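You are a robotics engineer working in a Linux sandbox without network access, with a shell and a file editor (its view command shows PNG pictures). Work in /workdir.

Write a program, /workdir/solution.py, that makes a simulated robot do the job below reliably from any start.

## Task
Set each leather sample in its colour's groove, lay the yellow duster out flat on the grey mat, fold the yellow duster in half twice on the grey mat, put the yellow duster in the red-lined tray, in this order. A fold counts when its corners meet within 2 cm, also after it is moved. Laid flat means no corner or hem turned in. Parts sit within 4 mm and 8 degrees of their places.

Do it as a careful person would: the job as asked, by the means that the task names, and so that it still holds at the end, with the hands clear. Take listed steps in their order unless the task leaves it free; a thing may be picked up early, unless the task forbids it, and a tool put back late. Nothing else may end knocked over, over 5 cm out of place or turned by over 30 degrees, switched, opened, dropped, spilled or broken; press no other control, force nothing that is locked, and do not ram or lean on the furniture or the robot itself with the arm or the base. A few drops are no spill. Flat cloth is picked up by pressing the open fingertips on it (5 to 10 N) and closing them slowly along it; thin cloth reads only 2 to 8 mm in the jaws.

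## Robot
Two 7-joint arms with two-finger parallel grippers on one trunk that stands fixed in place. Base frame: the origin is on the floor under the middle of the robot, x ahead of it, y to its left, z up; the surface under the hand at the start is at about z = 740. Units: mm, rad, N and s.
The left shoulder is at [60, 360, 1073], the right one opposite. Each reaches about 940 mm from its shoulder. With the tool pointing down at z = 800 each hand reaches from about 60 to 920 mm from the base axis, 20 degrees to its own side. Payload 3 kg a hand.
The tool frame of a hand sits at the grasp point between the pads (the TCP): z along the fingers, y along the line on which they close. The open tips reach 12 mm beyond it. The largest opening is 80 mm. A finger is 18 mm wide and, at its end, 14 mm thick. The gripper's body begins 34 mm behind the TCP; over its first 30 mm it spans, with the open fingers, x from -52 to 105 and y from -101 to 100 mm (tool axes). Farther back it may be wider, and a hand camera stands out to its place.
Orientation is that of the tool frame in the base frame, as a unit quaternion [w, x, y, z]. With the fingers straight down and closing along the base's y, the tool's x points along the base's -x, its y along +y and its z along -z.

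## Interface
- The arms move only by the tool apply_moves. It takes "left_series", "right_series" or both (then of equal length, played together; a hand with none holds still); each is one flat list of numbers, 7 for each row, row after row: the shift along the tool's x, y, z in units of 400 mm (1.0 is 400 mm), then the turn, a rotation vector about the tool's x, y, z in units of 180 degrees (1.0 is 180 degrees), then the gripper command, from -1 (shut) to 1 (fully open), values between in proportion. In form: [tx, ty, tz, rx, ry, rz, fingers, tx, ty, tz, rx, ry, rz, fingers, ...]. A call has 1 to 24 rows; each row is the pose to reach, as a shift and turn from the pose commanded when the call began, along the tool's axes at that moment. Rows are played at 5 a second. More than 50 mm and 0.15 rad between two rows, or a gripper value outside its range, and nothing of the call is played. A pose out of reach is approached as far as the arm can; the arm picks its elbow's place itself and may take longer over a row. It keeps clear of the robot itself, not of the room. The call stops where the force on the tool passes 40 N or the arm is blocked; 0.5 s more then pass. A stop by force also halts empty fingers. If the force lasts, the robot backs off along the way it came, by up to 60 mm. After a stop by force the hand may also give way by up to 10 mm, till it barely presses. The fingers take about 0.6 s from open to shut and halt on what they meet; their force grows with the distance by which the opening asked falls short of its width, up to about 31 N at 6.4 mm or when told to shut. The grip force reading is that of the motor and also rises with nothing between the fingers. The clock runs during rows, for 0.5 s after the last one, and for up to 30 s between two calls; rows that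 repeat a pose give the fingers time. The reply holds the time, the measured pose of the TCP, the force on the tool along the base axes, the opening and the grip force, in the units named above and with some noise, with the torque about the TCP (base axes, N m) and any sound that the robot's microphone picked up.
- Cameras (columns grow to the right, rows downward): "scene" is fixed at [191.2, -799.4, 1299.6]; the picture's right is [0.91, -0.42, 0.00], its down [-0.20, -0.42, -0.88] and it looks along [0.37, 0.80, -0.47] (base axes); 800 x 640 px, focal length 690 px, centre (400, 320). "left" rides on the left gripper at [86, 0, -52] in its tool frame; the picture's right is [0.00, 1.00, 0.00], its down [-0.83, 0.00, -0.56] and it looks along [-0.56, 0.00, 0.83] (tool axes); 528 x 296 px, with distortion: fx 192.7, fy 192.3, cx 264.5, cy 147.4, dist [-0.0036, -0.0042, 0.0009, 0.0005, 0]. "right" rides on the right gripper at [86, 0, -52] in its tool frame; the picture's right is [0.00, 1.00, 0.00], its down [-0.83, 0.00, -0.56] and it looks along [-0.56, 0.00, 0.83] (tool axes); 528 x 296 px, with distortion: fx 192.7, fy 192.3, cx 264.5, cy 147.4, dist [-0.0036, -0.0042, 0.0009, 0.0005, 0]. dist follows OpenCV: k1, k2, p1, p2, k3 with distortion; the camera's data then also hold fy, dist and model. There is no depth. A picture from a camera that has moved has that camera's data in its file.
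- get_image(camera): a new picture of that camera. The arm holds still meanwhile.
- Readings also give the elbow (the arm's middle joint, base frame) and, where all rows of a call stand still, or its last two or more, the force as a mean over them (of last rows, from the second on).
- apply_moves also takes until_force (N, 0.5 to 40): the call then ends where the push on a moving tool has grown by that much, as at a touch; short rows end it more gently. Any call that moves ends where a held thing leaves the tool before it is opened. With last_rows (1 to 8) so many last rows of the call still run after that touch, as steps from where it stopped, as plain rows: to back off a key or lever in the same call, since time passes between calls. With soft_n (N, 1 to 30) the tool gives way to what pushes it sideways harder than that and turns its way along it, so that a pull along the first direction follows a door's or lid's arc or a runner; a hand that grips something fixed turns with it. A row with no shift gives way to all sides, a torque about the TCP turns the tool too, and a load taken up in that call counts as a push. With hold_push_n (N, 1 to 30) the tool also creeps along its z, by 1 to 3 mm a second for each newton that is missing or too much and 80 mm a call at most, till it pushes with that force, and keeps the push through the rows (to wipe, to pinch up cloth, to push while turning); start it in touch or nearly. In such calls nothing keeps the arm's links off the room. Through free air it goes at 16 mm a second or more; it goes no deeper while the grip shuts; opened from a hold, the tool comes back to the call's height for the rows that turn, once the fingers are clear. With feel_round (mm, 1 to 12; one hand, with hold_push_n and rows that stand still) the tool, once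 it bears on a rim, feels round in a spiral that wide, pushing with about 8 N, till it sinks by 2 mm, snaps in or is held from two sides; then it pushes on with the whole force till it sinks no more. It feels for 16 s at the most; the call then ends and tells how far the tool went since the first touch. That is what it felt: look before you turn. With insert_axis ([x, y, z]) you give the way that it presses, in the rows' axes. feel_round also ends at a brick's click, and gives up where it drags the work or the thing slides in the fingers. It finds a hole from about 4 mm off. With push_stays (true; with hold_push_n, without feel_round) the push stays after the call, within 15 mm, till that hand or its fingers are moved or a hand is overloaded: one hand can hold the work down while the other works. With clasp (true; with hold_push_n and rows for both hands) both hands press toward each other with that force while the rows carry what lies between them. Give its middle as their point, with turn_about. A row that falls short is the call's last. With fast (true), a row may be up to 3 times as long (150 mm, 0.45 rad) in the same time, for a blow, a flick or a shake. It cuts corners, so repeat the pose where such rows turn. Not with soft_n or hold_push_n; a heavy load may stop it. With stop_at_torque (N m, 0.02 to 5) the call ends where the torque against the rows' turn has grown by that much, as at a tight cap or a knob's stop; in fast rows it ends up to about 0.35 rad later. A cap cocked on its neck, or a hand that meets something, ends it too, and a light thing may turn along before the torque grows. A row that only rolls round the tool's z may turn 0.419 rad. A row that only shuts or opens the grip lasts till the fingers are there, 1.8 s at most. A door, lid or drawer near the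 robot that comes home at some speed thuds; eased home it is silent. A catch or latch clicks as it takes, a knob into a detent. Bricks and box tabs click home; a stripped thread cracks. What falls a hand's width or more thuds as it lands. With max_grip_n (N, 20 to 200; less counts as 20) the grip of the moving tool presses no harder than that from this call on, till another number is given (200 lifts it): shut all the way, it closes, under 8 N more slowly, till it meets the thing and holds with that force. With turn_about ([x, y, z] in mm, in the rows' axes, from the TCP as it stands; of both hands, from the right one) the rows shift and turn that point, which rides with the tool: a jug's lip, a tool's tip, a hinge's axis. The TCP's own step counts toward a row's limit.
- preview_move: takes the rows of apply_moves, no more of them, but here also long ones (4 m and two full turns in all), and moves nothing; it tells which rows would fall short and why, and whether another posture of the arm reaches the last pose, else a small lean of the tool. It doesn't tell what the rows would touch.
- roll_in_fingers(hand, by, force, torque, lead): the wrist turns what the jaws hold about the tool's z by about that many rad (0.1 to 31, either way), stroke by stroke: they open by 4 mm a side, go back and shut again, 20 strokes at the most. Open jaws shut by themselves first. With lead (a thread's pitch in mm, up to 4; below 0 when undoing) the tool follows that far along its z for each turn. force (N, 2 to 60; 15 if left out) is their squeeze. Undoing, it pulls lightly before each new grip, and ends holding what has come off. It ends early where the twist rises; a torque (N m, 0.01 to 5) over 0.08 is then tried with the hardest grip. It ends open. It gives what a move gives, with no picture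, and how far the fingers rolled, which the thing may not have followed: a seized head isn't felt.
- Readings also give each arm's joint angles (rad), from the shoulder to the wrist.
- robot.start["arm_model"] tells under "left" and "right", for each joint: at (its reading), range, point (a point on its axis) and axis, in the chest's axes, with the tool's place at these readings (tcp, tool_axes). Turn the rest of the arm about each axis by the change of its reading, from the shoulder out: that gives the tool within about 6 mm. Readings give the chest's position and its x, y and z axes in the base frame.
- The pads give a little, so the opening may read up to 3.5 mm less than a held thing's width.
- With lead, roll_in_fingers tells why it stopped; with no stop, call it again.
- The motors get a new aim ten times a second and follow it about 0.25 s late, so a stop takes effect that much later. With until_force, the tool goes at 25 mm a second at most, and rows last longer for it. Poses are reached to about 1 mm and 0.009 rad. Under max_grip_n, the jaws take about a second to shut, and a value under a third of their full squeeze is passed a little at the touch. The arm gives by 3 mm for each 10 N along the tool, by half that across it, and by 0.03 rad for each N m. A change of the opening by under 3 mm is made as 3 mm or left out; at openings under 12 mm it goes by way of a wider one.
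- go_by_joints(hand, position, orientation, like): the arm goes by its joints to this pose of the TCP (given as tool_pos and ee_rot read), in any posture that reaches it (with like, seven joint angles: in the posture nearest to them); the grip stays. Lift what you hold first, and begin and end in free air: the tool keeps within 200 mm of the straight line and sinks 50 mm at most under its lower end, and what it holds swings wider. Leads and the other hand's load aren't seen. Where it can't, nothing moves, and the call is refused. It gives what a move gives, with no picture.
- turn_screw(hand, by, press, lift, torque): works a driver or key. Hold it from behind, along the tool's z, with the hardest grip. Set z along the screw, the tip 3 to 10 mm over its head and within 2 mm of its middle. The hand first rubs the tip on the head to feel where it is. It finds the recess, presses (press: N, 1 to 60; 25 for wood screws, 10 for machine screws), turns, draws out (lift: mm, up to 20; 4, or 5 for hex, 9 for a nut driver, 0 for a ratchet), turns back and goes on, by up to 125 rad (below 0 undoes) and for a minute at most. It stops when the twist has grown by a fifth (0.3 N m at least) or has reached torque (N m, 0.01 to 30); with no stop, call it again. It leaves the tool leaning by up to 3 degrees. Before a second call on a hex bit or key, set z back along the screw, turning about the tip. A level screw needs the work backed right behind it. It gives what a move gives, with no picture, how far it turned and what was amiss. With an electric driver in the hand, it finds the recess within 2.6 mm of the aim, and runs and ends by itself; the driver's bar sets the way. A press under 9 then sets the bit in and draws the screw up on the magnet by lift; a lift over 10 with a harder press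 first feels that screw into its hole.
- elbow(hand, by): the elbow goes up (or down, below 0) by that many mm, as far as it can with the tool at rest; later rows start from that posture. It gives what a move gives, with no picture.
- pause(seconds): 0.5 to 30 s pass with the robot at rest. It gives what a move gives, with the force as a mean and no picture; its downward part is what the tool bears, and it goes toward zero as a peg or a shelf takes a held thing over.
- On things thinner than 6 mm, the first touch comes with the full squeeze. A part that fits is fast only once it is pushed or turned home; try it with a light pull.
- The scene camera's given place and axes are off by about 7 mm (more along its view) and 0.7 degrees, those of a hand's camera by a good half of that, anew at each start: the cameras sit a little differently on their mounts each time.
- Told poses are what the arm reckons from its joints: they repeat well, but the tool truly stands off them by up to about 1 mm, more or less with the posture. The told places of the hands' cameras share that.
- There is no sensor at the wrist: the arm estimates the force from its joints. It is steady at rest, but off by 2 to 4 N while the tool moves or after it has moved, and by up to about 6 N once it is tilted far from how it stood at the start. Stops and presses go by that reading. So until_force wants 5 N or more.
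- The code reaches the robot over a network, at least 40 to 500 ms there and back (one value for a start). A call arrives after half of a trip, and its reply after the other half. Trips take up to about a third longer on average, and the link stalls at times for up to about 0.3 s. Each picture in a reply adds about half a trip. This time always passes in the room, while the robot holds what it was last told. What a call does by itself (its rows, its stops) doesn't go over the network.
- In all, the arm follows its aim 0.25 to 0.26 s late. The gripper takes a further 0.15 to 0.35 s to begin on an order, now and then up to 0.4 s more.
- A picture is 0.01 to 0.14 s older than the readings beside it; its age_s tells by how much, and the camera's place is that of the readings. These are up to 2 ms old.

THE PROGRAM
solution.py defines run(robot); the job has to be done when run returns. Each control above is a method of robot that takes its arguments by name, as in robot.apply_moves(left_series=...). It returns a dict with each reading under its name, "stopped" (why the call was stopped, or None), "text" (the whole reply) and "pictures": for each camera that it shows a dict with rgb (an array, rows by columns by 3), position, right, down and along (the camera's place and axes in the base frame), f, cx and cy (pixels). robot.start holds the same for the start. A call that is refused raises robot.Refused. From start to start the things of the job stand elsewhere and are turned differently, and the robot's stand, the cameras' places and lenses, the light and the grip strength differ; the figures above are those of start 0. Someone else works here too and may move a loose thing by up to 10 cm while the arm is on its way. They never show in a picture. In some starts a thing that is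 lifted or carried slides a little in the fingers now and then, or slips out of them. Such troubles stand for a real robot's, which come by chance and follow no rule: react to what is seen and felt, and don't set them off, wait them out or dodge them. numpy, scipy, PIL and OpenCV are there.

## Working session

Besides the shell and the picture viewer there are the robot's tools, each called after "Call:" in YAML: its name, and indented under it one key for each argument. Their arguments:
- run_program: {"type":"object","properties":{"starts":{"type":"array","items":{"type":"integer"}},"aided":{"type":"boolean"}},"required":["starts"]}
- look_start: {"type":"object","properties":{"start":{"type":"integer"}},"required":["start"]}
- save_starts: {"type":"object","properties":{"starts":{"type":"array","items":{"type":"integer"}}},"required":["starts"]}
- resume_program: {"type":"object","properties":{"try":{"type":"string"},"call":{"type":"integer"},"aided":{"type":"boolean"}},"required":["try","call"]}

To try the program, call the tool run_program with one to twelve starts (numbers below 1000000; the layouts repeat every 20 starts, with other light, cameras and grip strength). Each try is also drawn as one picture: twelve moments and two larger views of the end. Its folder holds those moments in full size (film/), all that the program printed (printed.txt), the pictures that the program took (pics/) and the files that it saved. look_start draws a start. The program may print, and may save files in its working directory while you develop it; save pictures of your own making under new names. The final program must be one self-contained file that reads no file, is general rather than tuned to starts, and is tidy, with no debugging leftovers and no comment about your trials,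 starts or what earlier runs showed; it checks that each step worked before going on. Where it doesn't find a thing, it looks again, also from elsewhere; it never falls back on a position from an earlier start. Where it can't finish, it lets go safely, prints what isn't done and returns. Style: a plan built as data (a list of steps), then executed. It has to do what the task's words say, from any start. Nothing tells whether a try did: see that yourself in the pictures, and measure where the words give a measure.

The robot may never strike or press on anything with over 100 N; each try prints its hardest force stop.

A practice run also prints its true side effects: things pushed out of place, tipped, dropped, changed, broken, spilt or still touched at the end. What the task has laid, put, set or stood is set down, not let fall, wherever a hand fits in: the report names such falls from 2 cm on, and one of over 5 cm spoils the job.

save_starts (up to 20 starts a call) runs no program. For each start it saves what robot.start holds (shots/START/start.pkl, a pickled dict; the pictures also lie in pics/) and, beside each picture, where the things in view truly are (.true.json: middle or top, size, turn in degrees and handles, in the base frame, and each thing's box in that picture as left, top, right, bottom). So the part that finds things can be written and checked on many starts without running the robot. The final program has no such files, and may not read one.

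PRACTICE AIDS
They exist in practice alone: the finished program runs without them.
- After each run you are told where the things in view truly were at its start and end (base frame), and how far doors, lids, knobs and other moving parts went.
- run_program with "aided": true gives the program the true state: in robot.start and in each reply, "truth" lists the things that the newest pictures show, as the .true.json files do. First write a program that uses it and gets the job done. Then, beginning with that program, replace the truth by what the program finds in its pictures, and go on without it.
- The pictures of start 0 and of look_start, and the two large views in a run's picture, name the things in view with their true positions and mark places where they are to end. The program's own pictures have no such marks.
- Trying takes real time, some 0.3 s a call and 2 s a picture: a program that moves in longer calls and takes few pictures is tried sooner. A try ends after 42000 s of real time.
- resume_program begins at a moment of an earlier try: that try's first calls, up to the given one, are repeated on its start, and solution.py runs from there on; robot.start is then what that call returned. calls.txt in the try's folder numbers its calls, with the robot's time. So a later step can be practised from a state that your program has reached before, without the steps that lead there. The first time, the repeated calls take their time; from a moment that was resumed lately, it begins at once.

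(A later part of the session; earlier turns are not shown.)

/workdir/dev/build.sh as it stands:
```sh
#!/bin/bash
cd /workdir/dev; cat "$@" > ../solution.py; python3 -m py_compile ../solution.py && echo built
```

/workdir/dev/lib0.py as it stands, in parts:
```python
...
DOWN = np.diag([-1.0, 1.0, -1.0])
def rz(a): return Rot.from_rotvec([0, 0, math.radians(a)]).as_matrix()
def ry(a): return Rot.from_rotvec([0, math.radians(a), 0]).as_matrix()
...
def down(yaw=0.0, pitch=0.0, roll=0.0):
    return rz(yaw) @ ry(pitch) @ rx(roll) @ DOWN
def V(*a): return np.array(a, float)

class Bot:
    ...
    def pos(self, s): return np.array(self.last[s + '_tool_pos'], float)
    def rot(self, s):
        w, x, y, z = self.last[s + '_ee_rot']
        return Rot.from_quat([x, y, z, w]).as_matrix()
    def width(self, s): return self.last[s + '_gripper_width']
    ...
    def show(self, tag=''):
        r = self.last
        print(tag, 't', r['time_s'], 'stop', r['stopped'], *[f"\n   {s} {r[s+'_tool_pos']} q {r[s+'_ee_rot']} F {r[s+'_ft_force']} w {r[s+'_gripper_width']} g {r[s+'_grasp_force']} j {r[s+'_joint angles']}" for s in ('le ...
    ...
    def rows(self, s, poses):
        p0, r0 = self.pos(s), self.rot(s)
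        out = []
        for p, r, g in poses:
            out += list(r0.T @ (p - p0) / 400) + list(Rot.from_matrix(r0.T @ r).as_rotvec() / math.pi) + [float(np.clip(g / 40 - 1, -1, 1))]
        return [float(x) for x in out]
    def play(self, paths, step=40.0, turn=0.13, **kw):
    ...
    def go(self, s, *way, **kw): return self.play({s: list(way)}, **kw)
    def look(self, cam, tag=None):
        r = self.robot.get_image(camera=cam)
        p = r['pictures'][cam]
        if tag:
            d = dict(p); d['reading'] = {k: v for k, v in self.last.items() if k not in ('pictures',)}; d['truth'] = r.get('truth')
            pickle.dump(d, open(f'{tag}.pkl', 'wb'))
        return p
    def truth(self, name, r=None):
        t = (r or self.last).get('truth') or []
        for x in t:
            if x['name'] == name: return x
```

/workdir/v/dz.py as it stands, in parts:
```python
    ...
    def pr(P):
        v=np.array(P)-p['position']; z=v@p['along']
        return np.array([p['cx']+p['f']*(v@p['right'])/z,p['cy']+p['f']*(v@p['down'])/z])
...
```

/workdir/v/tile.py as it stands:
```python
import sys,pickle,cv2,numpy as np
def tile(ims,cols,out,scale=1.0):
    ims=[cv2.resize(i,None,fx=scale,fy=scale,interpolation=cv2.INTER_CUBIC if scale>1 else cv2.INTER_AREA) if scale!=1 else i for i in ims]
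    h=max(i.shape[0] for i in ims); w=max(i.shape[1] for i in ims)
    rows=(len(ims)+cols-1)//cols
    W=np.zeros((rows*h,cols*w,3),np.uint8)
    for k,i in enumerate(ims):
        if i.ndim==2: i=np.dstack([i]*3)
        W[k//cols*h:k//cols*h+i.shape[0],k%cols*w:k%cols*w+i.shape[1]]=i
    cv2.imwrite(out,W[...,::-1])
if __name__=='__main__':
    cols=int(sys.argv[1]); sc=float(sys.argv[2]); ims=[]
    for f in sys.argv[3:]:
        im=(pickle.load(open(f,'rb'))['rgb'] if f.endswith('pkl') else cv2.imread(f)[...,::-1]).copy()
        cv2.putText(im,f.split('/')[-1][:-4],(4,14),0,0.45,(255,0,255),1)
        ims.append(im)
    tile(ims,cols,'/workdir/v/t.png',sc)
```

View /workdir/v/t.png

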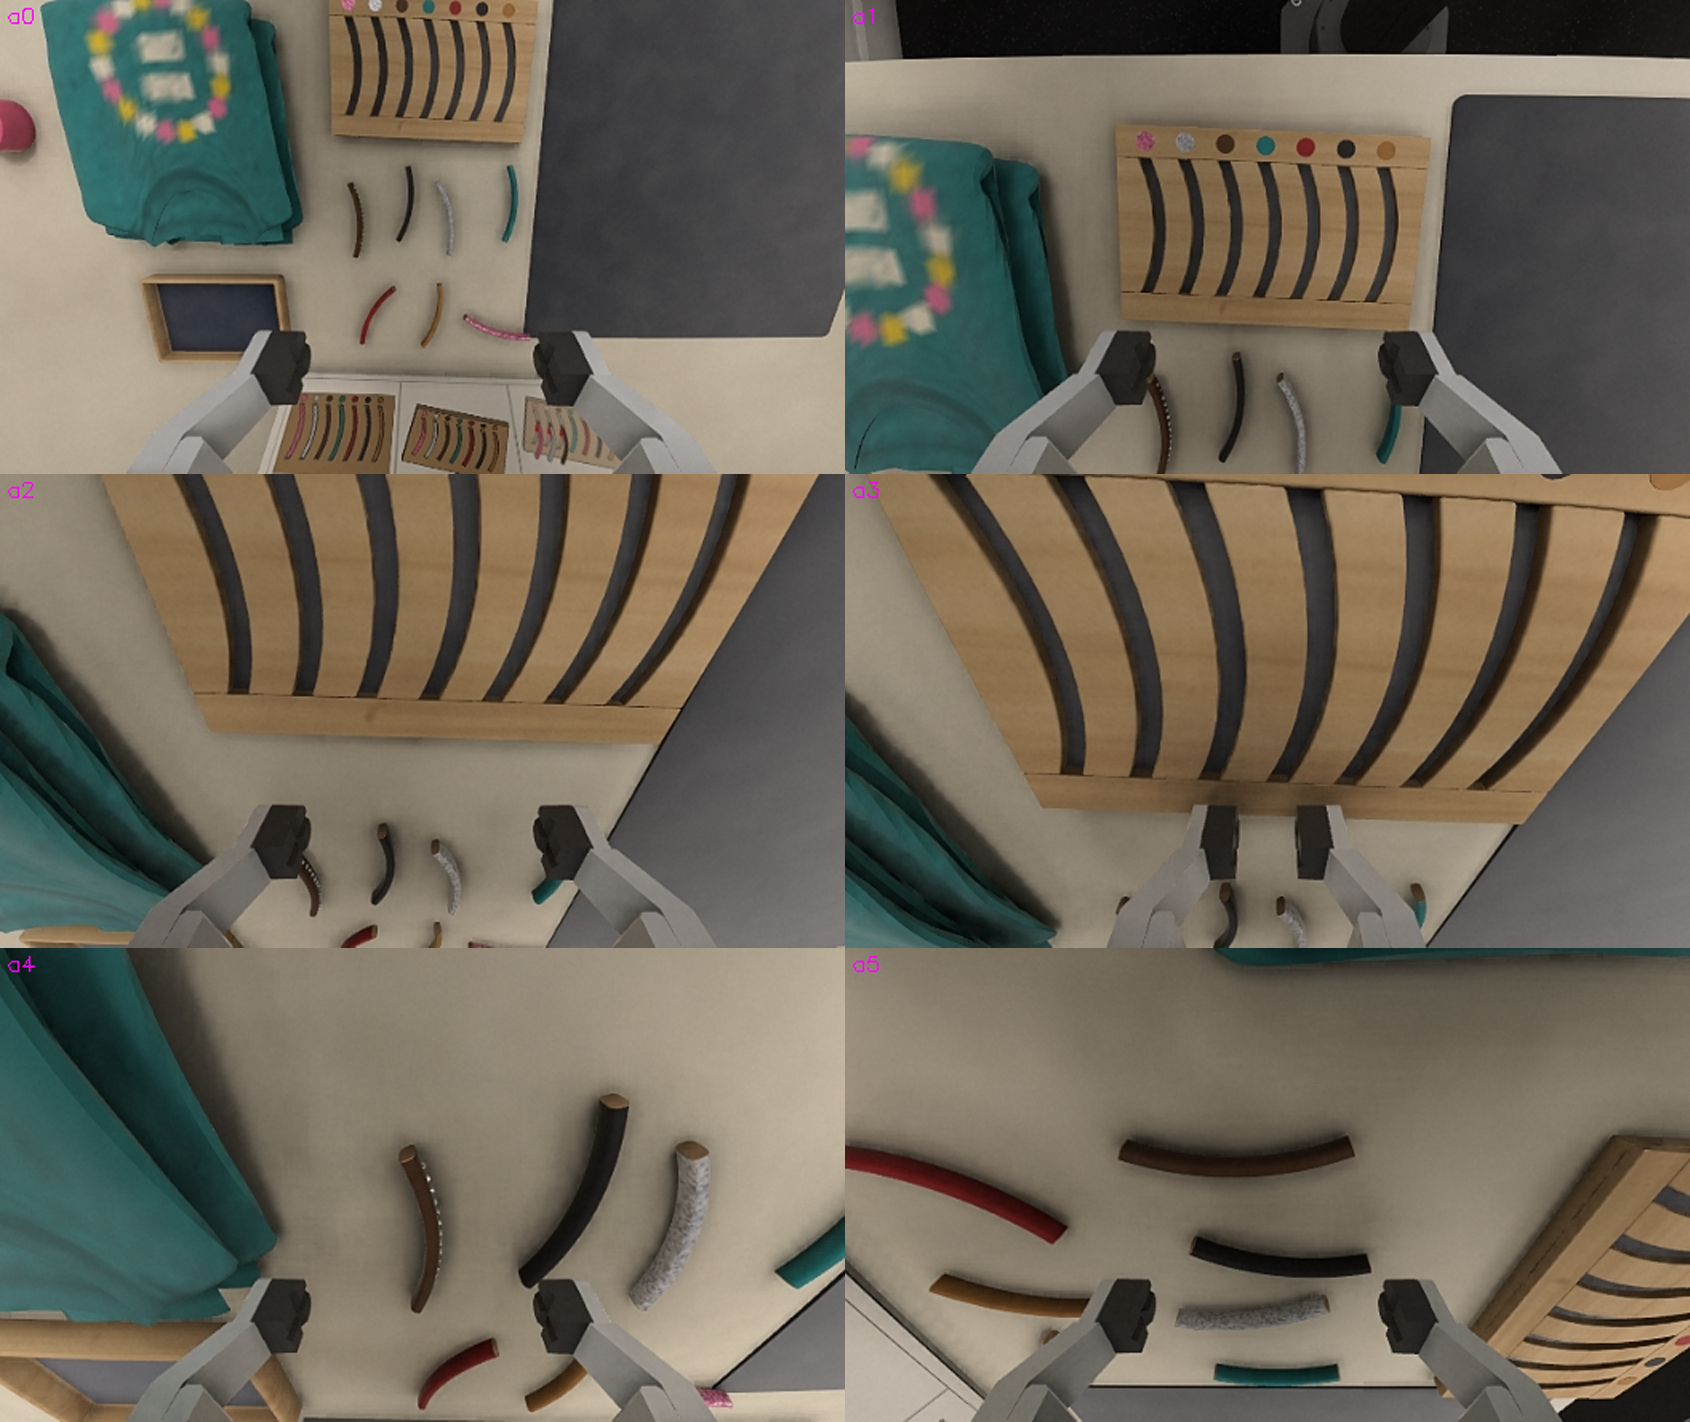

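```bash
cd /workdir/dev; cat > cam.py <<'E'
import cv2, numpy as np, pickle, math
class Cam:
    def __init__(self, p):
        self.rgb = p['rgb']; self.c = np.array(p['position'], float)
        R = np.array([p['right'], p['down'], p['along']], float)
        u, _, vt = np.linalg.svd(R); self.R = u @ vt
        self.K = np.array([[p['f'], 0, p['cx']], [0, p.get('fy', p['f']), p['cy']], [0, 0, 1]], float)
        self.dist = np.array(p.get('dist', np.zeros(5)), float)
    def project(self, P):
        P = np.asarray(P, float); v = (P - self.c) @ self.R.T
        z = np.maximum(v[..., 2], 1e-3); x = v[..., 0] / z; y = v[..., 1] / z
        k1, k2, p1, p2, k3 = self.dist
        r2 = np.minimum(x * x + y * y, 3.0); g = 1 + r2 * (k1 + r2 * (k2 + r2 * k3))
        xd = x * g + 2 * p1 * x * y + p2 * (r2 + 2 * x * x); yd = y * g + p1 * (r2 + 2 * y * y) + 2 * p2 * x * y
        return np.stack([self.K[0, 0] * xd + self.K[0, 2], self.K[1, 1] * yd + self.K[1, 2]], -1)
    def rays(self, uv):
        n = cv2.undistortPoints(np.asarray(uv, float).reshape(-1, 1, 2), self.K, self.dist).reshape(-1, 2)
        d = np.c_[n, np.ones(len(n))] @ self.R
        return d / np.linalg.norm(d, axis=1, keepdims=True)
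    def onplane(self, uv, z):
        d = self.rays(uv); return self.c + d * ((z - self.c[2]) / d[:, 2:3])
    def ortho(self, centre, yaw, w, h, z, res):
        a = math.radians(yaw); X, Y = np.meshgrid(np.arange(-w / 2, w / 2, res), -np.arange(-h / 2, h / 2, res))
        P = np.stack([centre[0] + X * math.cos(a) - Y * math.sin(a), centre[1] + X * math.sin(a) + Y * math.cos(a), np.full_like(X, z)], -1)
        uv = self.project(P).astype(np.float32)
        return cv2.remap(self.rgb, uv[..., 0], uv[..., 1], cv2.INTER_CUBIC)
def load(f): return pickle.load(open(f, 'rb'))
def grid(im, res, w, h, step=10):
    im = im.copy()
    for x in np.arange(-200, 201, step):
        c = int(round((x + w / 2) / res)); 
        if 0 <= c < im.shape[1]:
            im[:8, c] = (255, 0, 0); im[::6, c] = (0, 0, 255)
            if x % (2*step) == 0: cv2.putText(im, str(int(x)), (c - 10, 20), 0, 0.4, (255, 0, 0))
        r = int(round((h / 2 - x) / res))
        if 0 <= r < im.shape[0]:
            im[r, :8] = (255, 0, 0); im[r, ::6] = (0, 0, 255)
            if x % (2*step) == 0: cv2.putText(im, str(int(x)), (10, r + 4), 0, 0.4, (255, 0, 0))
    return im
E
python3 - <<'E'
import sys; sys.path[:0]=['/workdir/dev','/workdir/v']
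from cam import *; from tile import tile
r='/workdir/runs/002_start0/'
ims=[]
for f,c in (('a1',(410,-253)),('a3',(360,-243))):
    C=Cam(load(r+f+'.pkl')); ims.append(grid(C.ortho(c,-92,220,150,753,0.25),0.25,220,150))
for f,c,y in (('a4',(561,-335),-89),('a5',(561,-335),-89)):
    C=Cam(load(r+f+'.pkl')); ims.append(grid(C.ortho(c,y,132,100,745,0.15),0.15,132,100))
tile(ims,2,'/workdir/v/t.png')
E
```

```text
(no output)
```

View /workdir/v/t.png

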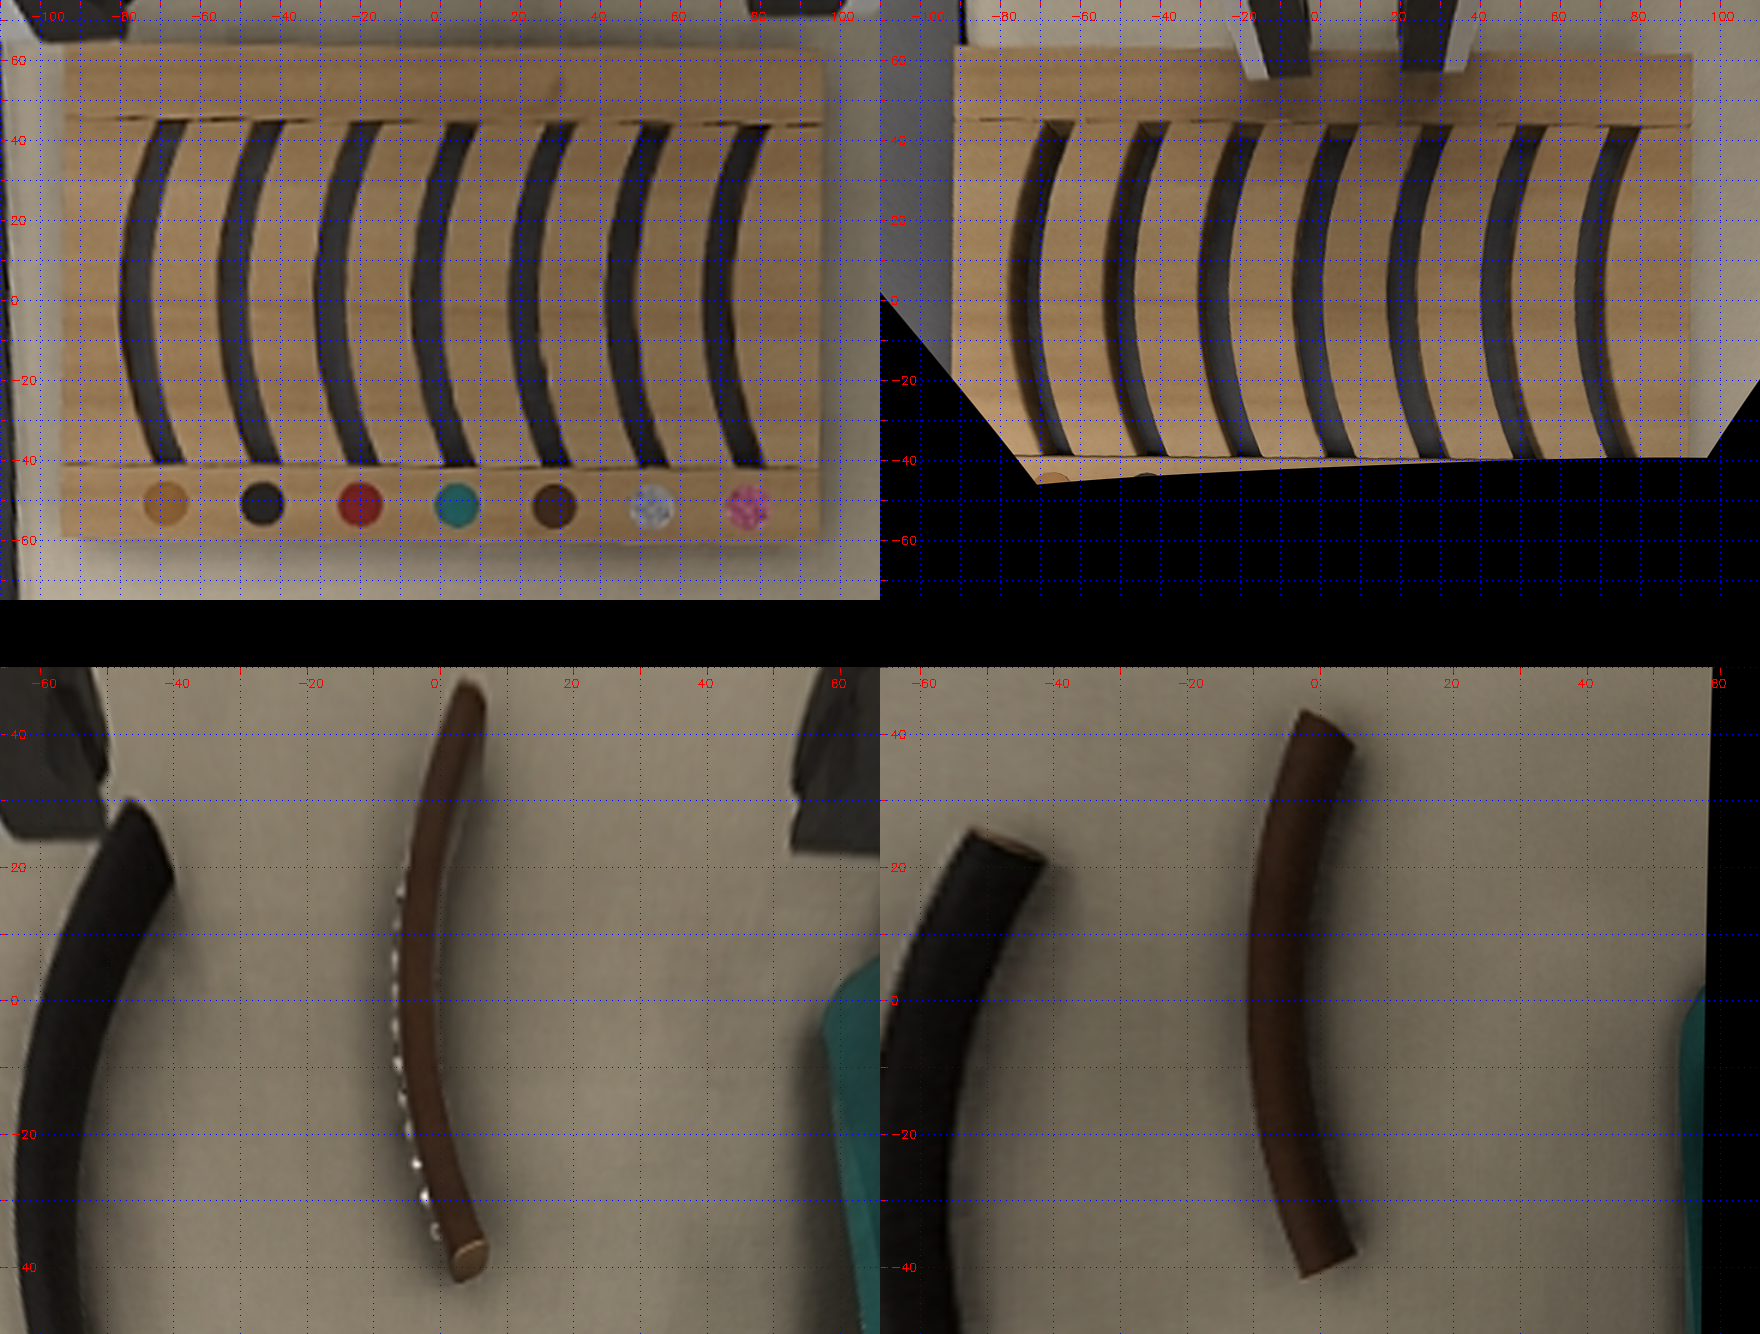

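```bash
cd /workdir/dev; cat >> lib0.py <<'E'
def aim(zdir, xdir):
    z = np.array(zdir, float); z /= np.linalg.norm(z)
    x = np.array(xdir, float); x -= z * (x @ z); x /= np.linalg.norm(x)
    return np.array([x, np.cross(z, x), z]).T
def dus(b, tag=''):
    t = b.truth('yellow duster')
    print(tag, 'T', t and (t['own_corners'], t['lies_open'], t['top_z']))
    return t
E
cat > e2.py <<'E'
def run(robot):
    b = Bot(robot)
    t = dus(b); c = np.array(t['centre'])
    t0=time.time()
    b.play({'left': [(V(c[0]-30,c[1],900), down(0), 60),(V(c[0]-30,c[1],800),)], 'right':[(V(450,-350,1000),down(0))]})
    b.go('left', (V(c[0]-30,c[1],740),), until_force=6, step=8); b.show('touch'); print(b.last['text'][:200], time.time()-t0)
    b.look('left','b0')
    b.go('left', *[(None,None,g) for g in (50,40,30,20,10,0,0,0)], hold_push_n=6); b.show('closed'); dus(b); print(time.time()-t0)
    b.look('left','b1')
    b.go('left', (V(c[0]-30,c[1],1000),),(V(550,100,1150),), step=25); b.show('lifted'); dus(b); print(time.time()-t0)
    b.look('left','b2'); b.look('scene','b3')
    b.go('right', (V(500,-220,950),aim((0,1,-0.7),(0,0,-1))) ); b.show('look')
    b.look('right','b4'); dus(b)
    print(time.time()-t0)
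E
./build.sh lib0.py e2.py
```

```text
built
```

Call:
run_program:
  starts: [0]
  aided: true

```text
start 0: the program ran to its end; ended at 25 s after 11 calls; force stops 0; side effects: duster is still touched; picture: runs/003_start0/film.png
truly, at the start (base frame, mm): grooved sample board middle [410.0, -253.0, 746.0], turned -92.0 degrees; tan leather sample middle [680.0, -247.0, 745.0], turned -104.0 degrees; black leather sample middle [544.0, -278.0, 745.0], turned -98.0 degrees; red leather sample middle [678.0, -319.0, 745.0], turned 60.0 degrees; teal leather sample middle [543.0, -163.0, 745.0], turned -90.0 degrees; brown studded leather sample middle [561.0, -335.0, 745.0], turned -89.0 degrees; silver glitter leather sample middle [559.0, -234.0, 745.0], turned -80.0 degrees; pink glitter leather sample middle [698.0, -171.0, 746.0], turned 162.0 degrees; yellow duster middle [708.0, 388.0, 757.0], its own corners [[816.0, 420.0, 741.0], [794.0, 338.0, 748.0], [585.0, 387.0, 741.0], [716.0, 471.0, 742.0]], 27% lying open; grey mat top [517.0, 60.0, 742.0], turned 90.0 degrees; cloth tray top [435.0, 366.0, 744.0], turned -92.0 degrees; sample leaflet middle [863.0, -224.0, 873.0], turned -92.0 degrees; red-lined tray middle [435.0, 366.0, 752.0], turned -92.0 degrees; blue-lined tray middle [682.0, -505.0, 750.0], turned -90.0 degrees; folded teal t-shirt middle [473.0, -502.0, 771.0], turned -89.0 degrees
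truly, at the end (base frame, mm): grooved sample board middle [410.0, -253.0, 746.0], turned -92.0 degrees; tan leather sample middle [680.0, -247.0, 745.0], turned -104.0 degrees; black leather sample middle [544.0, -278.0, 745.0], turned -98.0 degrees; red leather sample middle [678.0, -319.0, 745.0], turned 60.0 degrees; teal leather sample middle [543.0, -163.0, 745.0], turned -90.0 degrees; brown studded leather sample middle [561.0, -335.0, 745.0], turned -89.0 degrees; silver glitter leather sample middle [559.0, -234.0, 745.0], turned -80.0 degrees; pink glitter leather sample middle [698.0, -171.0, 746.0], turned 162.0 degrees; yellow duster middle [564.0, 103.0, 1078.0], its own corners [[583.0, 177.0, 1024.0], [620.0, 63.0, 943.0], [484.0, 132.0, 995.0], [564.0, 142.0, 1065.0]], 16% lying open; grey mat top [517.0, 60.0, 742.0], turned 90.0 degrees; cloth tray top [435.0, 366.0, 744.0], turned -92.0 degrees; folded teal t-shirt middle [473.0, -502.0, 771.0], turned -89.0 degrees; folded teal t-shirt middle [476.0, -498.0, 750.0], turned -91.0 degrees; sample leaflet middle [863.0, -224.0, 873.0], turned -92.0 degrees; blue-lined tray middle [682.0, -505.0, 750.0], turned -90.0 degrees
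 T ([[816.0, 420.0, 741.0], [794.0, 338.0, 748.0], [585.0, 387.0, 741.0], [716.0, 471.0, 742.0]], 0.27, 804.0)
STOPPED stopped in row 7 (left hand): the force on the tool changed by as much as was asked; the commanded pose now lies on the row's line, as far along as the tool got
touch t 5.5 stop stopped in row 7 (left hand): the force on the tool changed by as much as was asked; the commanded pose now lies on the row's line, as far along as the tool got 
   left [678.0, 387.9, 754.9] q [0.0, 0.0, 1.0, -0.003] F [1.3, 0.2, 3.2] w 59.7 g 0.1 j [-0.005, 0.721, -0.038, 1.908, 0.063, 0.515, -0.091] 
   right [449.4, -350.1, 1000.2] q [0.0, 0.0, 1.0, 0.0] F [-2.6, 0.5, 0.1] w 80.0 g 0.0 j [0.084, -0.386, -0.059, 2.67, -0.03, 0.857, 0.047]
time_s: 5.5
left_tool_pos: [678.0, 387.9, 754.9]
left_ee_rot: [0.0, 0.0, 1.0, -0.003]
left_ft_force: [1.3, 0.2, 3.2]
left_torque: [0.02, 0.19, 0.12]
left_gripper_width: 59.7
left_grasp_force: 0.1
left 9.516378402709961
closed t 14.3 stop None 
   left [678.4, 387.6, 754.7] q [0.002, 0.0, 1.0, 0.0] F [0.7, 0.9, 5.7] w 2.9 g 14.5 j [0.0, 0.721, -0.044, 1.909, 0.059, 0.51, -0.084] 
   right [449.4, -350.0, 1000.2] q [0.0, 0.0, 1.0, 0.0] F [-2.6, -0.1, 0.7] w 80.0 g 0.1 j [0.084, -0.386, -0.059, 2.67, -0.03, 0.857, 0.047]
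 T ([[818.0, 419.0, 741.0], [792.0, 338.0, 746.0], [573.0, 397.0, 741.0], [688.0, 460.0, 760.0]], 0.22, 792.0)
39.34642744064331
lifted t 20.7 stop None 
   left [550.0, 99.9, 1151.7] q [0.001, 0.0, 1.0, 0.001] F [1.8, 0.4, -1.0] w 2.9 g 14.0 j [0.302, -0.024, 0.185, 1.888, 0.002, 1.276, 0.487] 
   right [449.6, -349.9, 1000.2] q [0.0, 0.0, 1.0, 0.0] F [-2.4, 0.5, -1.0] w 80.0 g 0.0 j [0.084, -0.386, -0.059, 2.67, -0.03, 0.857, 0.047]
 T ([[579.0, 174.0, 1023.0], [611.0, 46.0, 945.0], [470.0, 116.0, 995.0], [564.0, 142.0, 1066.0]], 0.17, 1172.0)
65.47474527359009
look t 24.6 stop None 
   left [550.0, 99.9, 1151.9] q [0.001, 0.0, 1.0, -0.001] F [0.5, -1.1, 0.5] w 2.9 g 14.4 j [0.302, -0.024, 0.185, 1.888, 0.005, 1.274, 0.483] 
   right [499.6, -219.8, 950.6] q [-0.328, 0.629, -0.624, -0.326] F [-2.9, -0.2, 1.8] w 80.0 g 0.0 j [0.953, 0.045, -0.935, 2.491, 1.222, 1.107, -2.435]
 T ([[583.0, 176.0, 1024.0], [619.0, 62.0, 943.0], [484.0, 130.0, 995.0], [564.0, 142.0, 1066.0]], 0.16, 1172.0)
82.67913103103638
```

```bash
cd /workdir; python3 v/tile.py 2 1.3 runs/003_start0/b{0,1,2,4}.pkl; cp v/t.png v/t1.png;  python3 v/tile.py 1 1 runs/003_start0/b3.pkl; cat runs/003_start0/calls.txt
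```

```text
1 2.6 s apply_moves
2 5.5 s apply_moves
3 5.6 s get_image
4 14.3 s apply_moves
5 14.5 s get_image
6 17.6 s apply_moves
7 20.7 s apply_moves
8 20.8 s get_image
9 21.1 s get_image
10 24.6 s apply_moves
11 24.8 s get_image
```

View /workdir/v/t1.png

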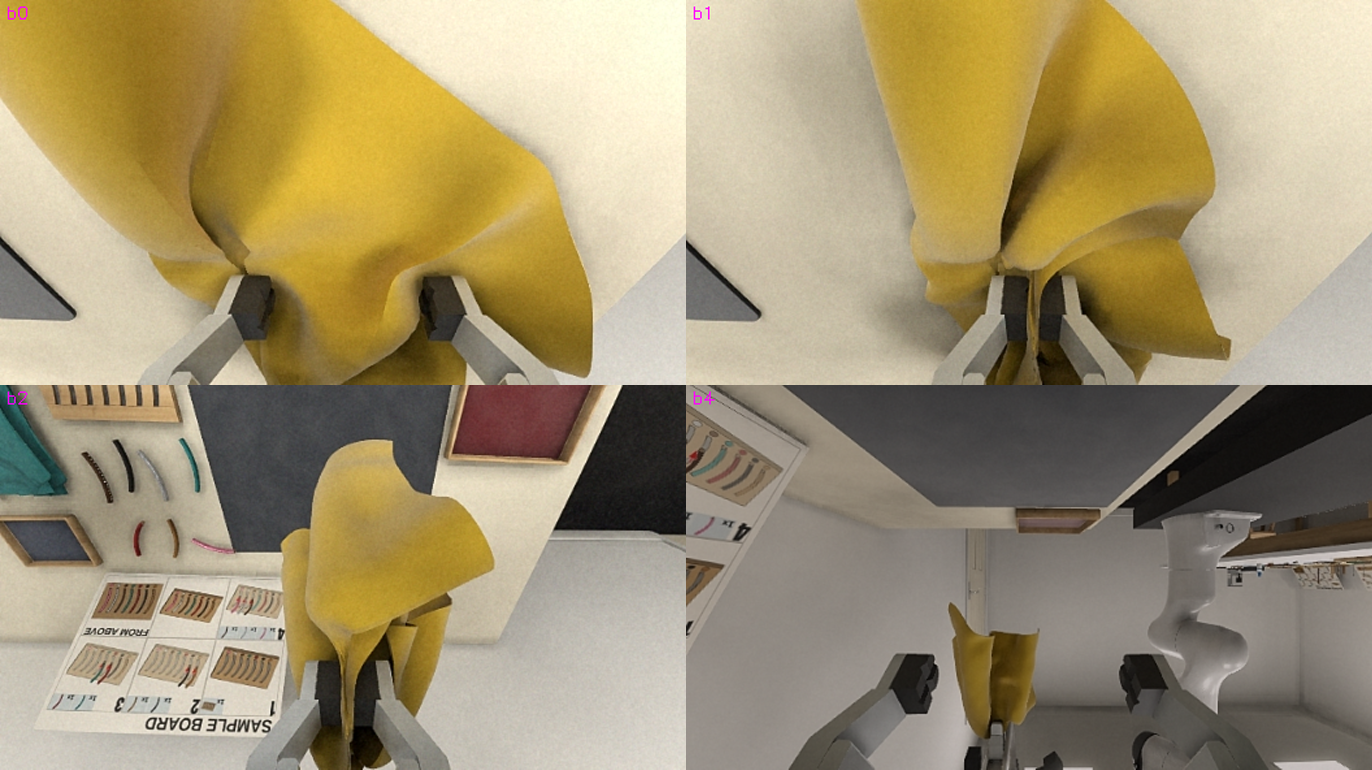

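View /workdir/v/t.png

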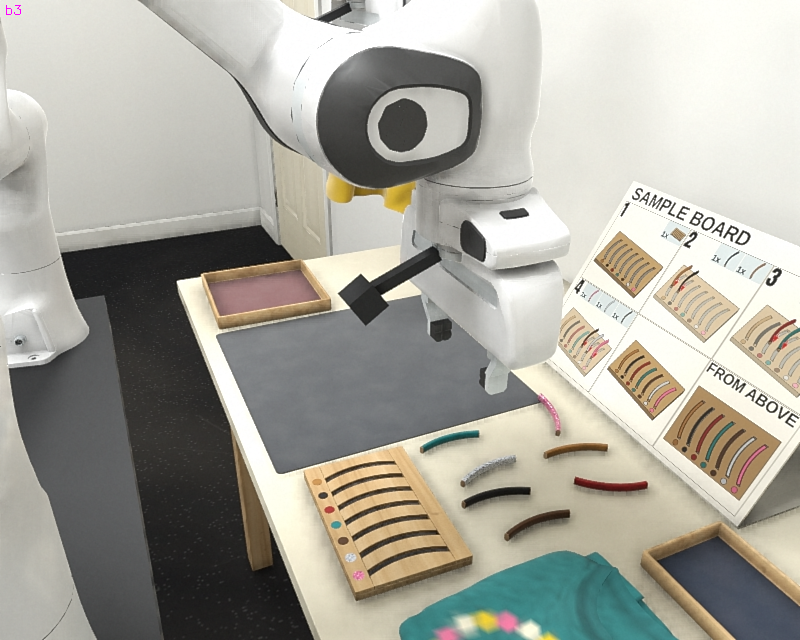

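```bash
cd /workdir/dev; cat > e3.py <<'E'
def run(robot):
    b = Bot(robot)
    b.last = robot.pause(seconds=0.5); b.grip={'left':0,'right':80}
    t = dus(b); 
    b.look('right'); b.last = robot.pause(seconds=0.5); t=dus(b)
    c = np.array(t['own_corners']); A = c[np.argmin(c[:,2])]
    R = aim((0.2,1,-0.3),(0,0,1))
    print(robot.preview_move(right_series=b.rows('right',[(A+V(-20,-150,40),R,80)]))['text'])
    b.go('right', (V(520,-260,980),down(45,0)), (V(560,-200,980),down(90,0)), (A+V(-20,-150,60),R)); b.show()
    b.look('right','c0')
    b.go('right', (A+V(-10,-60,30),R)); b.look('right','c1'); t=dus(b)
    c = np.array(t['own_corners']); A = c[np.argmin(c[:,2])]
    b.go('right', (A+V(0,5,20),R), step=20); b.look('right','c2')
    b.go('right', (None,None,0),(None,None,0),(None,None,0)); b.look('right','c3'); b.show(); dus(b)
    b.go('left', (None,None,80),(None,None,80),(None,None,80),(V(500,330,1150),)); dus(b)
    b.play({'right':[(V(560,0,1230),aim((0.2,1,-3),(0,1,1)))]}); b.show(); dus(b)
    b.go('left', (V(500,330,1000),aim((0,-1,-0.7),(0,0,-1))))
    b.look('left','c4'); b.look('scene','c5'); b.look('right','c6'); dus(b); b.show()
E
./build.sh lib0.py e3.py
```

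```text
built
```

Call:
resume_program:
  try: "003_start0"
  call: 9
  aided: true

```text
start 0: the program ran to its end; ended at 50 s after 19 calls; force stops 0; side effects: duster is still touched; picture: runs/004_start0/film.png
truly, at the start (base frame, mm): grooved sample board middle [410.0, -253.0, 746.0], turned -92.0 degrees; tan leather sample middle [680.0, -247.0, 745.0], turned -104.0 degrees; black leather sample middle [544.0, -278.0, 745.0], turned -98.0 degrees; red leather sample middle [678.0, -319.0, 745.0], turned 60.0 degrees; teal leather sample middle [543.0, -163.0, 745.0], turned -90.0 degrees; brown studded leather sample middle [561.0, -335.0, 745.0], turned -89.0 degrees; silver glitter leather sample middle [559.0, -234.0, 745.0], turned -80.0 degrees; pink glitter leather sample middle [698.0, -171.0, 746.0], turned 162.0 degrees; yellow duster middle [708.0, 388.0, 757.0], its own corners [[816.0, 420.0, 741.0], [794.0, 338.0, 748.0], [585.0, 387.0, 741.0], [716.0, 471.0, 742.0]], 27% lying open; grey mat top [517.0, 60.0, 742.0], turned 90.0 degrees; cloth tray top [435.0, 366.0, 744.0], turned -92.0 degrees; sample leaflet middle [863.0, -224.0, 873.0], turned -92.0 degrees; red-lined tray middle [435.0, 366.0, 752.0], turned -92.0 degrees; blue-lined tray middle [682.0, -505.0, 750.0], turned -90.0 degrees; folded teal t-shirt middle [473.0, -502.0, 771.0], turned -89.0 degrees
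truly, at the end (base frame, mm): grooved sample board middle [410.0, -253.0, 746.0], turned -92.0 degrees; tan leather sample middle [680.0, -247.0, 745.0], turned -104.0 degrees; black leather sample middle [544.0, -278.0, 745.0], turned -98.0 degrees; red leather sample middle [678.0, -319.0, 745.0], turned 60.0 degrees; teal leather sample middle [543.0, -163.0, 745.0], turned -90.0 degrees; brown studded leather sample middle [561.0, -335.0, 745.0], turned -89.0 degrees; silver glitter leather sample middle [559.0, -234.0, 745.0], turned -80.0 degrees; pink glitter leather sample middle [698.0, -171.0, 746.0], turned 162.0 degrees; yellow duster middle [579.0, 70.0, 870.0], its own corners [[655.0, 92.0, 785.0], [605.0, 52.0, 1007.0], [531.0, -39.0, 831.0], [564.0, 99.0, 743.0]], 14% lying open; grey mat top [517.0, 60.0, 742.0], turned 90.0 degrees; cloth tray top [435.0, 366.0, 744.0], turned -92.0 degrees; red-lined tray middle [435.0, 366.0, 752.0], turned -92.0 degrees; sample leaflet middle [863.0, -224.0, 873.0], turned -92.0 degrees
 T ([[580.0, 176.0, 1023.0], [622.0, 65.0, 943.0], [485.0, 136.0, 996.0], [564.0, 142.0, 1065.0]], 0.15, 1172.0)
 T ([[582.0, 177.0, 1024.0], [618.0, 62.0, 943.0], [484.0, 132.0, 995.0], [564.0, 142.0, 1066.0]], 0.16, 1172.0)
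every row is in reach
 t 35.1 stop None 
   left [550.5, 99.5, 1151.7] q [0.001, 0.0, 1.0, 0.0] F [0.0, -0.4, -0.5] w 2.9 g 13.8 j [0.302, -0.023, 0.185, 1.887, 0.003, 1.274, 0.483] 
   right [598.4, -88.5, 1003.1] q [-0.38, 0.619, 0.508, 0.463] F [-3.3, -0.8, 0.4] w 80.0 g 0.0 j [2.384, -1.171, -1.977, 1.726, -2.616, -0.553, -1.934]
 T ([[584.0, 176.0, 1023.0], [620.0, 63.0, 943.0], [485.0, 132.0, 995.0], [564.0, 142.0, 1066.0]], 0.16, 1172.0)
 t 40.8 stop None 
   left [550.7, 99.9, 1151.6] q [0.001, 0.0, 1.0, 0.0] F [0.4, 0.1, 0.1] w 2.9 g 13.9 j [0.302, -0.023, 0.185, 1.887, 0.003, 1.276, 0.483] 
   right [619.4, 67.6, 963.5] q [-0.382, 0.619, 0.505, 0.465] F [-4.9, -0.8, 0.6] w 1.8 g 30.7 j [2.791, -1.309, -2.056, 1.433, -2.524, -0.429, -1.979]
 T ([[576.0, 177.0, 1024.0], [620.0, 73.0, 945.0], [485.0, 129.0, 994.0], [564.0, 141.0, 1065.0]], 0.14, 1172.0)
 T ([[661.0, 56.0, 743.0], [620.0, 73.0, 945.0], [602.0, -6.0, 757.0], [560.0, 98.0, 743.0]], 0.18, 982.0)
 t 45.6 stop None 
   left [499.9, 330.4, 1149.2] q [0.001, 0.0, 1.0, -0.001] F [-0.6, -0.1, 0.2] w 79.5 g 0.1 j [0.127, -0.374, -0.054, 2.26, -0.019, 1.253, 0.084] 
   right [604.5, 50.9, 1026.2] q [-0.319, 0.654, 0.56, 0.395] F [-3.5, -0.1, -1.8] w 1.8 g 30.7 j [2.857, -0.974, -2.112, 1.407, -2.85, -0.539, -1.403]
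 T ([[642.0, 80.0, 784.0], [605.0, 52.0, 1007.0], [537.0, -48.0, 834.0], [564.0, 99.0, 743.0]], 0.14, 1047.0)
 T ([[655.0, 92.0, 785.0], [605.0, 52.0, 1007.0], [533.0, -39.0, 831.0], [564.0, 99.0, 743.0]], 0.14, 1047.0)
 t 49.0 stop None 
   left [500.0, 330.4, 1001.2] q [0.328, 0.628, 0.626, -0.326] F [1.0, -0.6, -0.3] w 79.5 g 0.0 j [0.838, -0.103, -1.089, 2.433, 0.899, 1.236, -2.34] 
   right [604.5, 51.0, 1025.8] q [-0.32, 0.654, 0.56, 0.396] F [-4.8, 0.4, 1.2] w 1.8 g 30.7 j [2.855, -0.976, -2.11, 1.407, -2.85, -0.539, -1.407]
```

```bash
cd /workdir; python3 v/tile.py 3 1 runs/004_start0/c{0,1,2,3,4,6}.pkl; cp v/t.png v/t1.png;  python3 v/tile.py 1 1 runs/004_start0/c5.pkl; cat runs/004_start0/calls.txt
```

```text
1 2.6 s apply_moves
2 5.5 s apply_moves
3 5.6 s get_image
4 14.3 s apply_moves
5 14.5 s get_image
6 17.6 s apply_moves
7 20.7 s apply_moves
8 20.8 s get_image
9 21.1 s get_image
10 22.3 s pause
11 22.5 s get_image
12 23.7 s pause
13 23.9 s preview_move
14 28.3 s apply_moves
15 35.1 s apply_moves
16 35.3 s get_image
17 36.6 s apply_moves
18 36.8 s get_image
19 38.3 s apply_moves
20 38.5 s get_image
21 40.8 s apply_moves
22 40.9 s get_image
23 44.5 s apply_moves
24 45.6 s apply_moves
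25 49.0 s apply_moves
26 49.2 s get_image
27 49.4 s get_image
28 49.7 s get_image
```

View /workdir/v/t1.png

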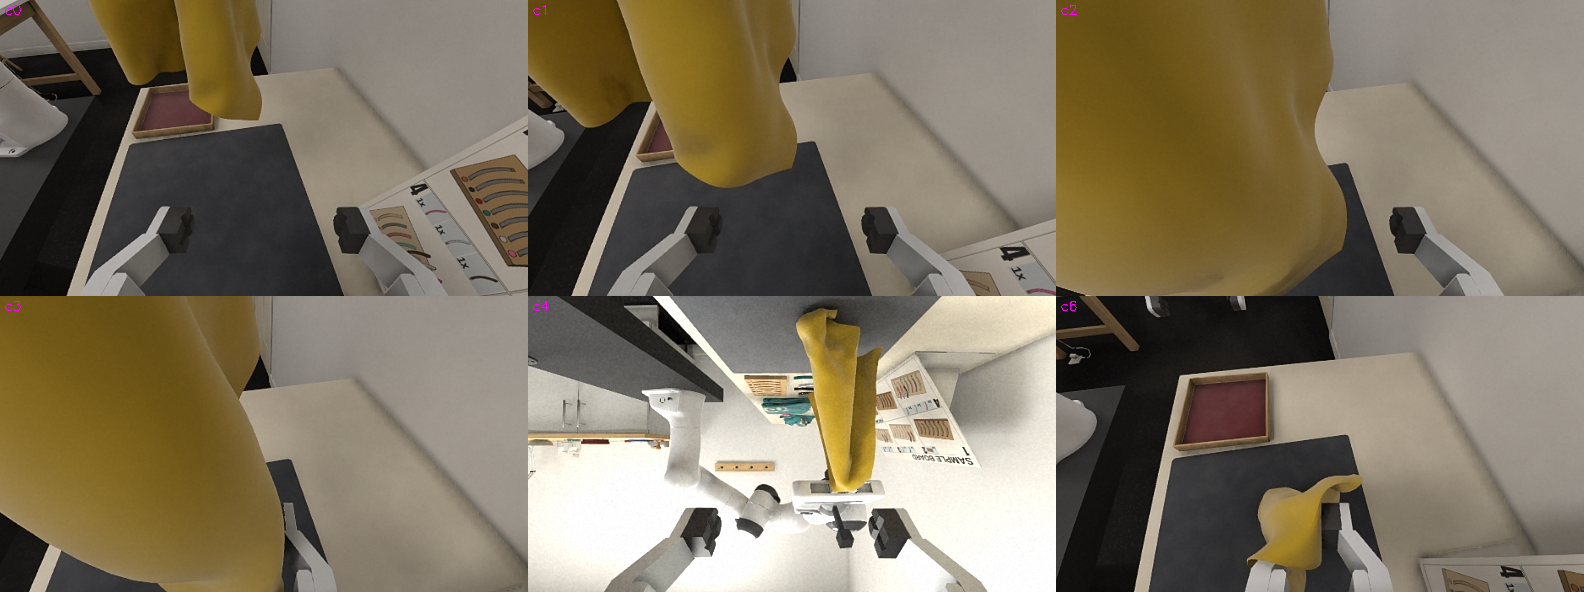

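View /workdir/v/t.png

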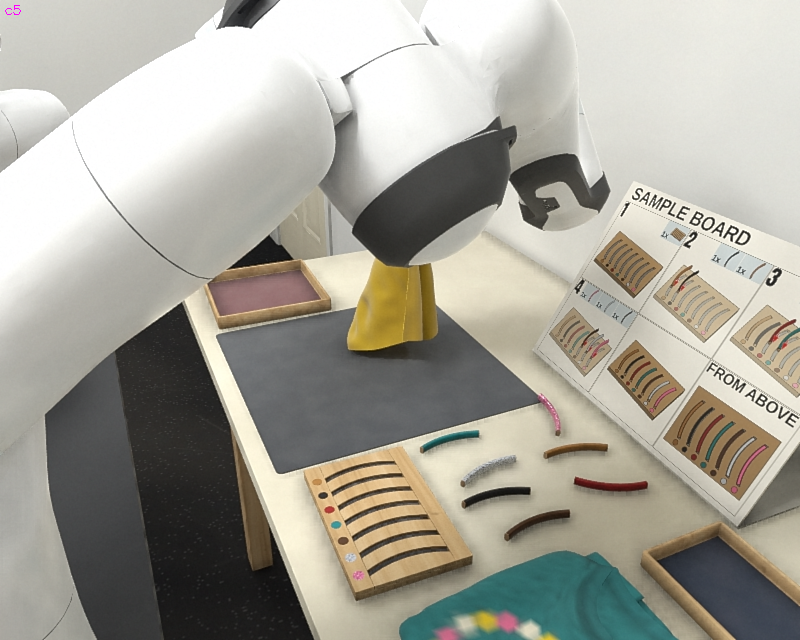

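```bash
cd /workdir/dev; cat >> lib0.py <<'E'
MAT = 742.0
def view(target, dist, yaw, pitch=22.0):
    R = rz(yaw) @ ry(pitch) @ DOWN
    d = R @ V(-math.sin(math.radians(23)), 0, math.cos(math.radians(23)))
    return (np.array(target, float) - dist * d - R @ V(86, 0, -52), R)
def sync(b):
    b.last = b.robot.pause(seconds=0.5)
    for s in ('left','right'): b.grip[s] = b.width(s) if b.width(s) > 12 else 0
def corners(b, tag=''):
    t = dus(b, tag); return np.array(t['own_corners'])
def shut(b, sides, n=8, push=7, to=0):
    paths = {}
    for s in sides:
        p, R, g = b.pos(s), b.rot(s), b.grip[s]
        paths[s] = [(p + V(0, 0, -0.15 * (i % 2)), R, g + (to - g) * min(1, (i + 1) / n)) for i in range(n + 3)]
    b.play(paths, hold_push_n=push)
def pinch(b, targets, opening=40, z=MAT):
    b.play({s: [(V(p[0], p[1], z + 70), R, opening), (V(p[0], p[1], z + 19),)] for s, (p, R) in targets.items()})
    for s, (p, R) in targets.items():
        b.go(s, (V(p[0], p[1], z + 5), R), until_force=5, step=5)
    shut(b, list(targets)); b.show('pinched')
E
cat > e4.py <<'E'
def run(robot):
    b = Bot(robot); sync(b); t0=time.time()
    b.look('left'); sync(b)
    b.go('left', (V(580,-80,1060),), (V(580,190,800),), (V(580,250,790),), step=30)
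    b.play({'left':[(None,None,80),(None,None,80),(V(560,330,950),)], 'right':[(None,),(None,),view((540,60,MAT),400,0)]})
    b.look('right','d0'); sync(b); c = corners(b)
    A = c[np.argmin(c[:,1])]; print(time.time()-t0)
    b.go('right', view(A+V(0,30,0),170,90)); b.look('right','d1')
    pinch(b, {'right': (A+V(0,22,0), down(90))}); b.look('right','d2'); corners(b); print(time.time()-t0)
    b.go('right', (b.pos('right')+V(0,0,40),), (V(540,100,1200),), step=35); b.look('right','d3');  corners(b)
    b.go('left', (V(520,400,1000),aim((0,-1,-0.7),(0,0,-1))))
    b.look('left','d4'); corners(b)
    b.play({'left': [(V(450,400,1050),down(0))], 'right':[(V(580,200,1180),)]})
    b.go('right', (V(580,-180,800),), (V(580,-230,780),), step=30); corners(b)
    b.go('left', view((540,60,MAT),400,0)); b.look('left','d5'); sync(b); corners(b); b.show(); print(time.time()-t0)
E
./build.sh lib0.py e4.py
```

```text
built
```

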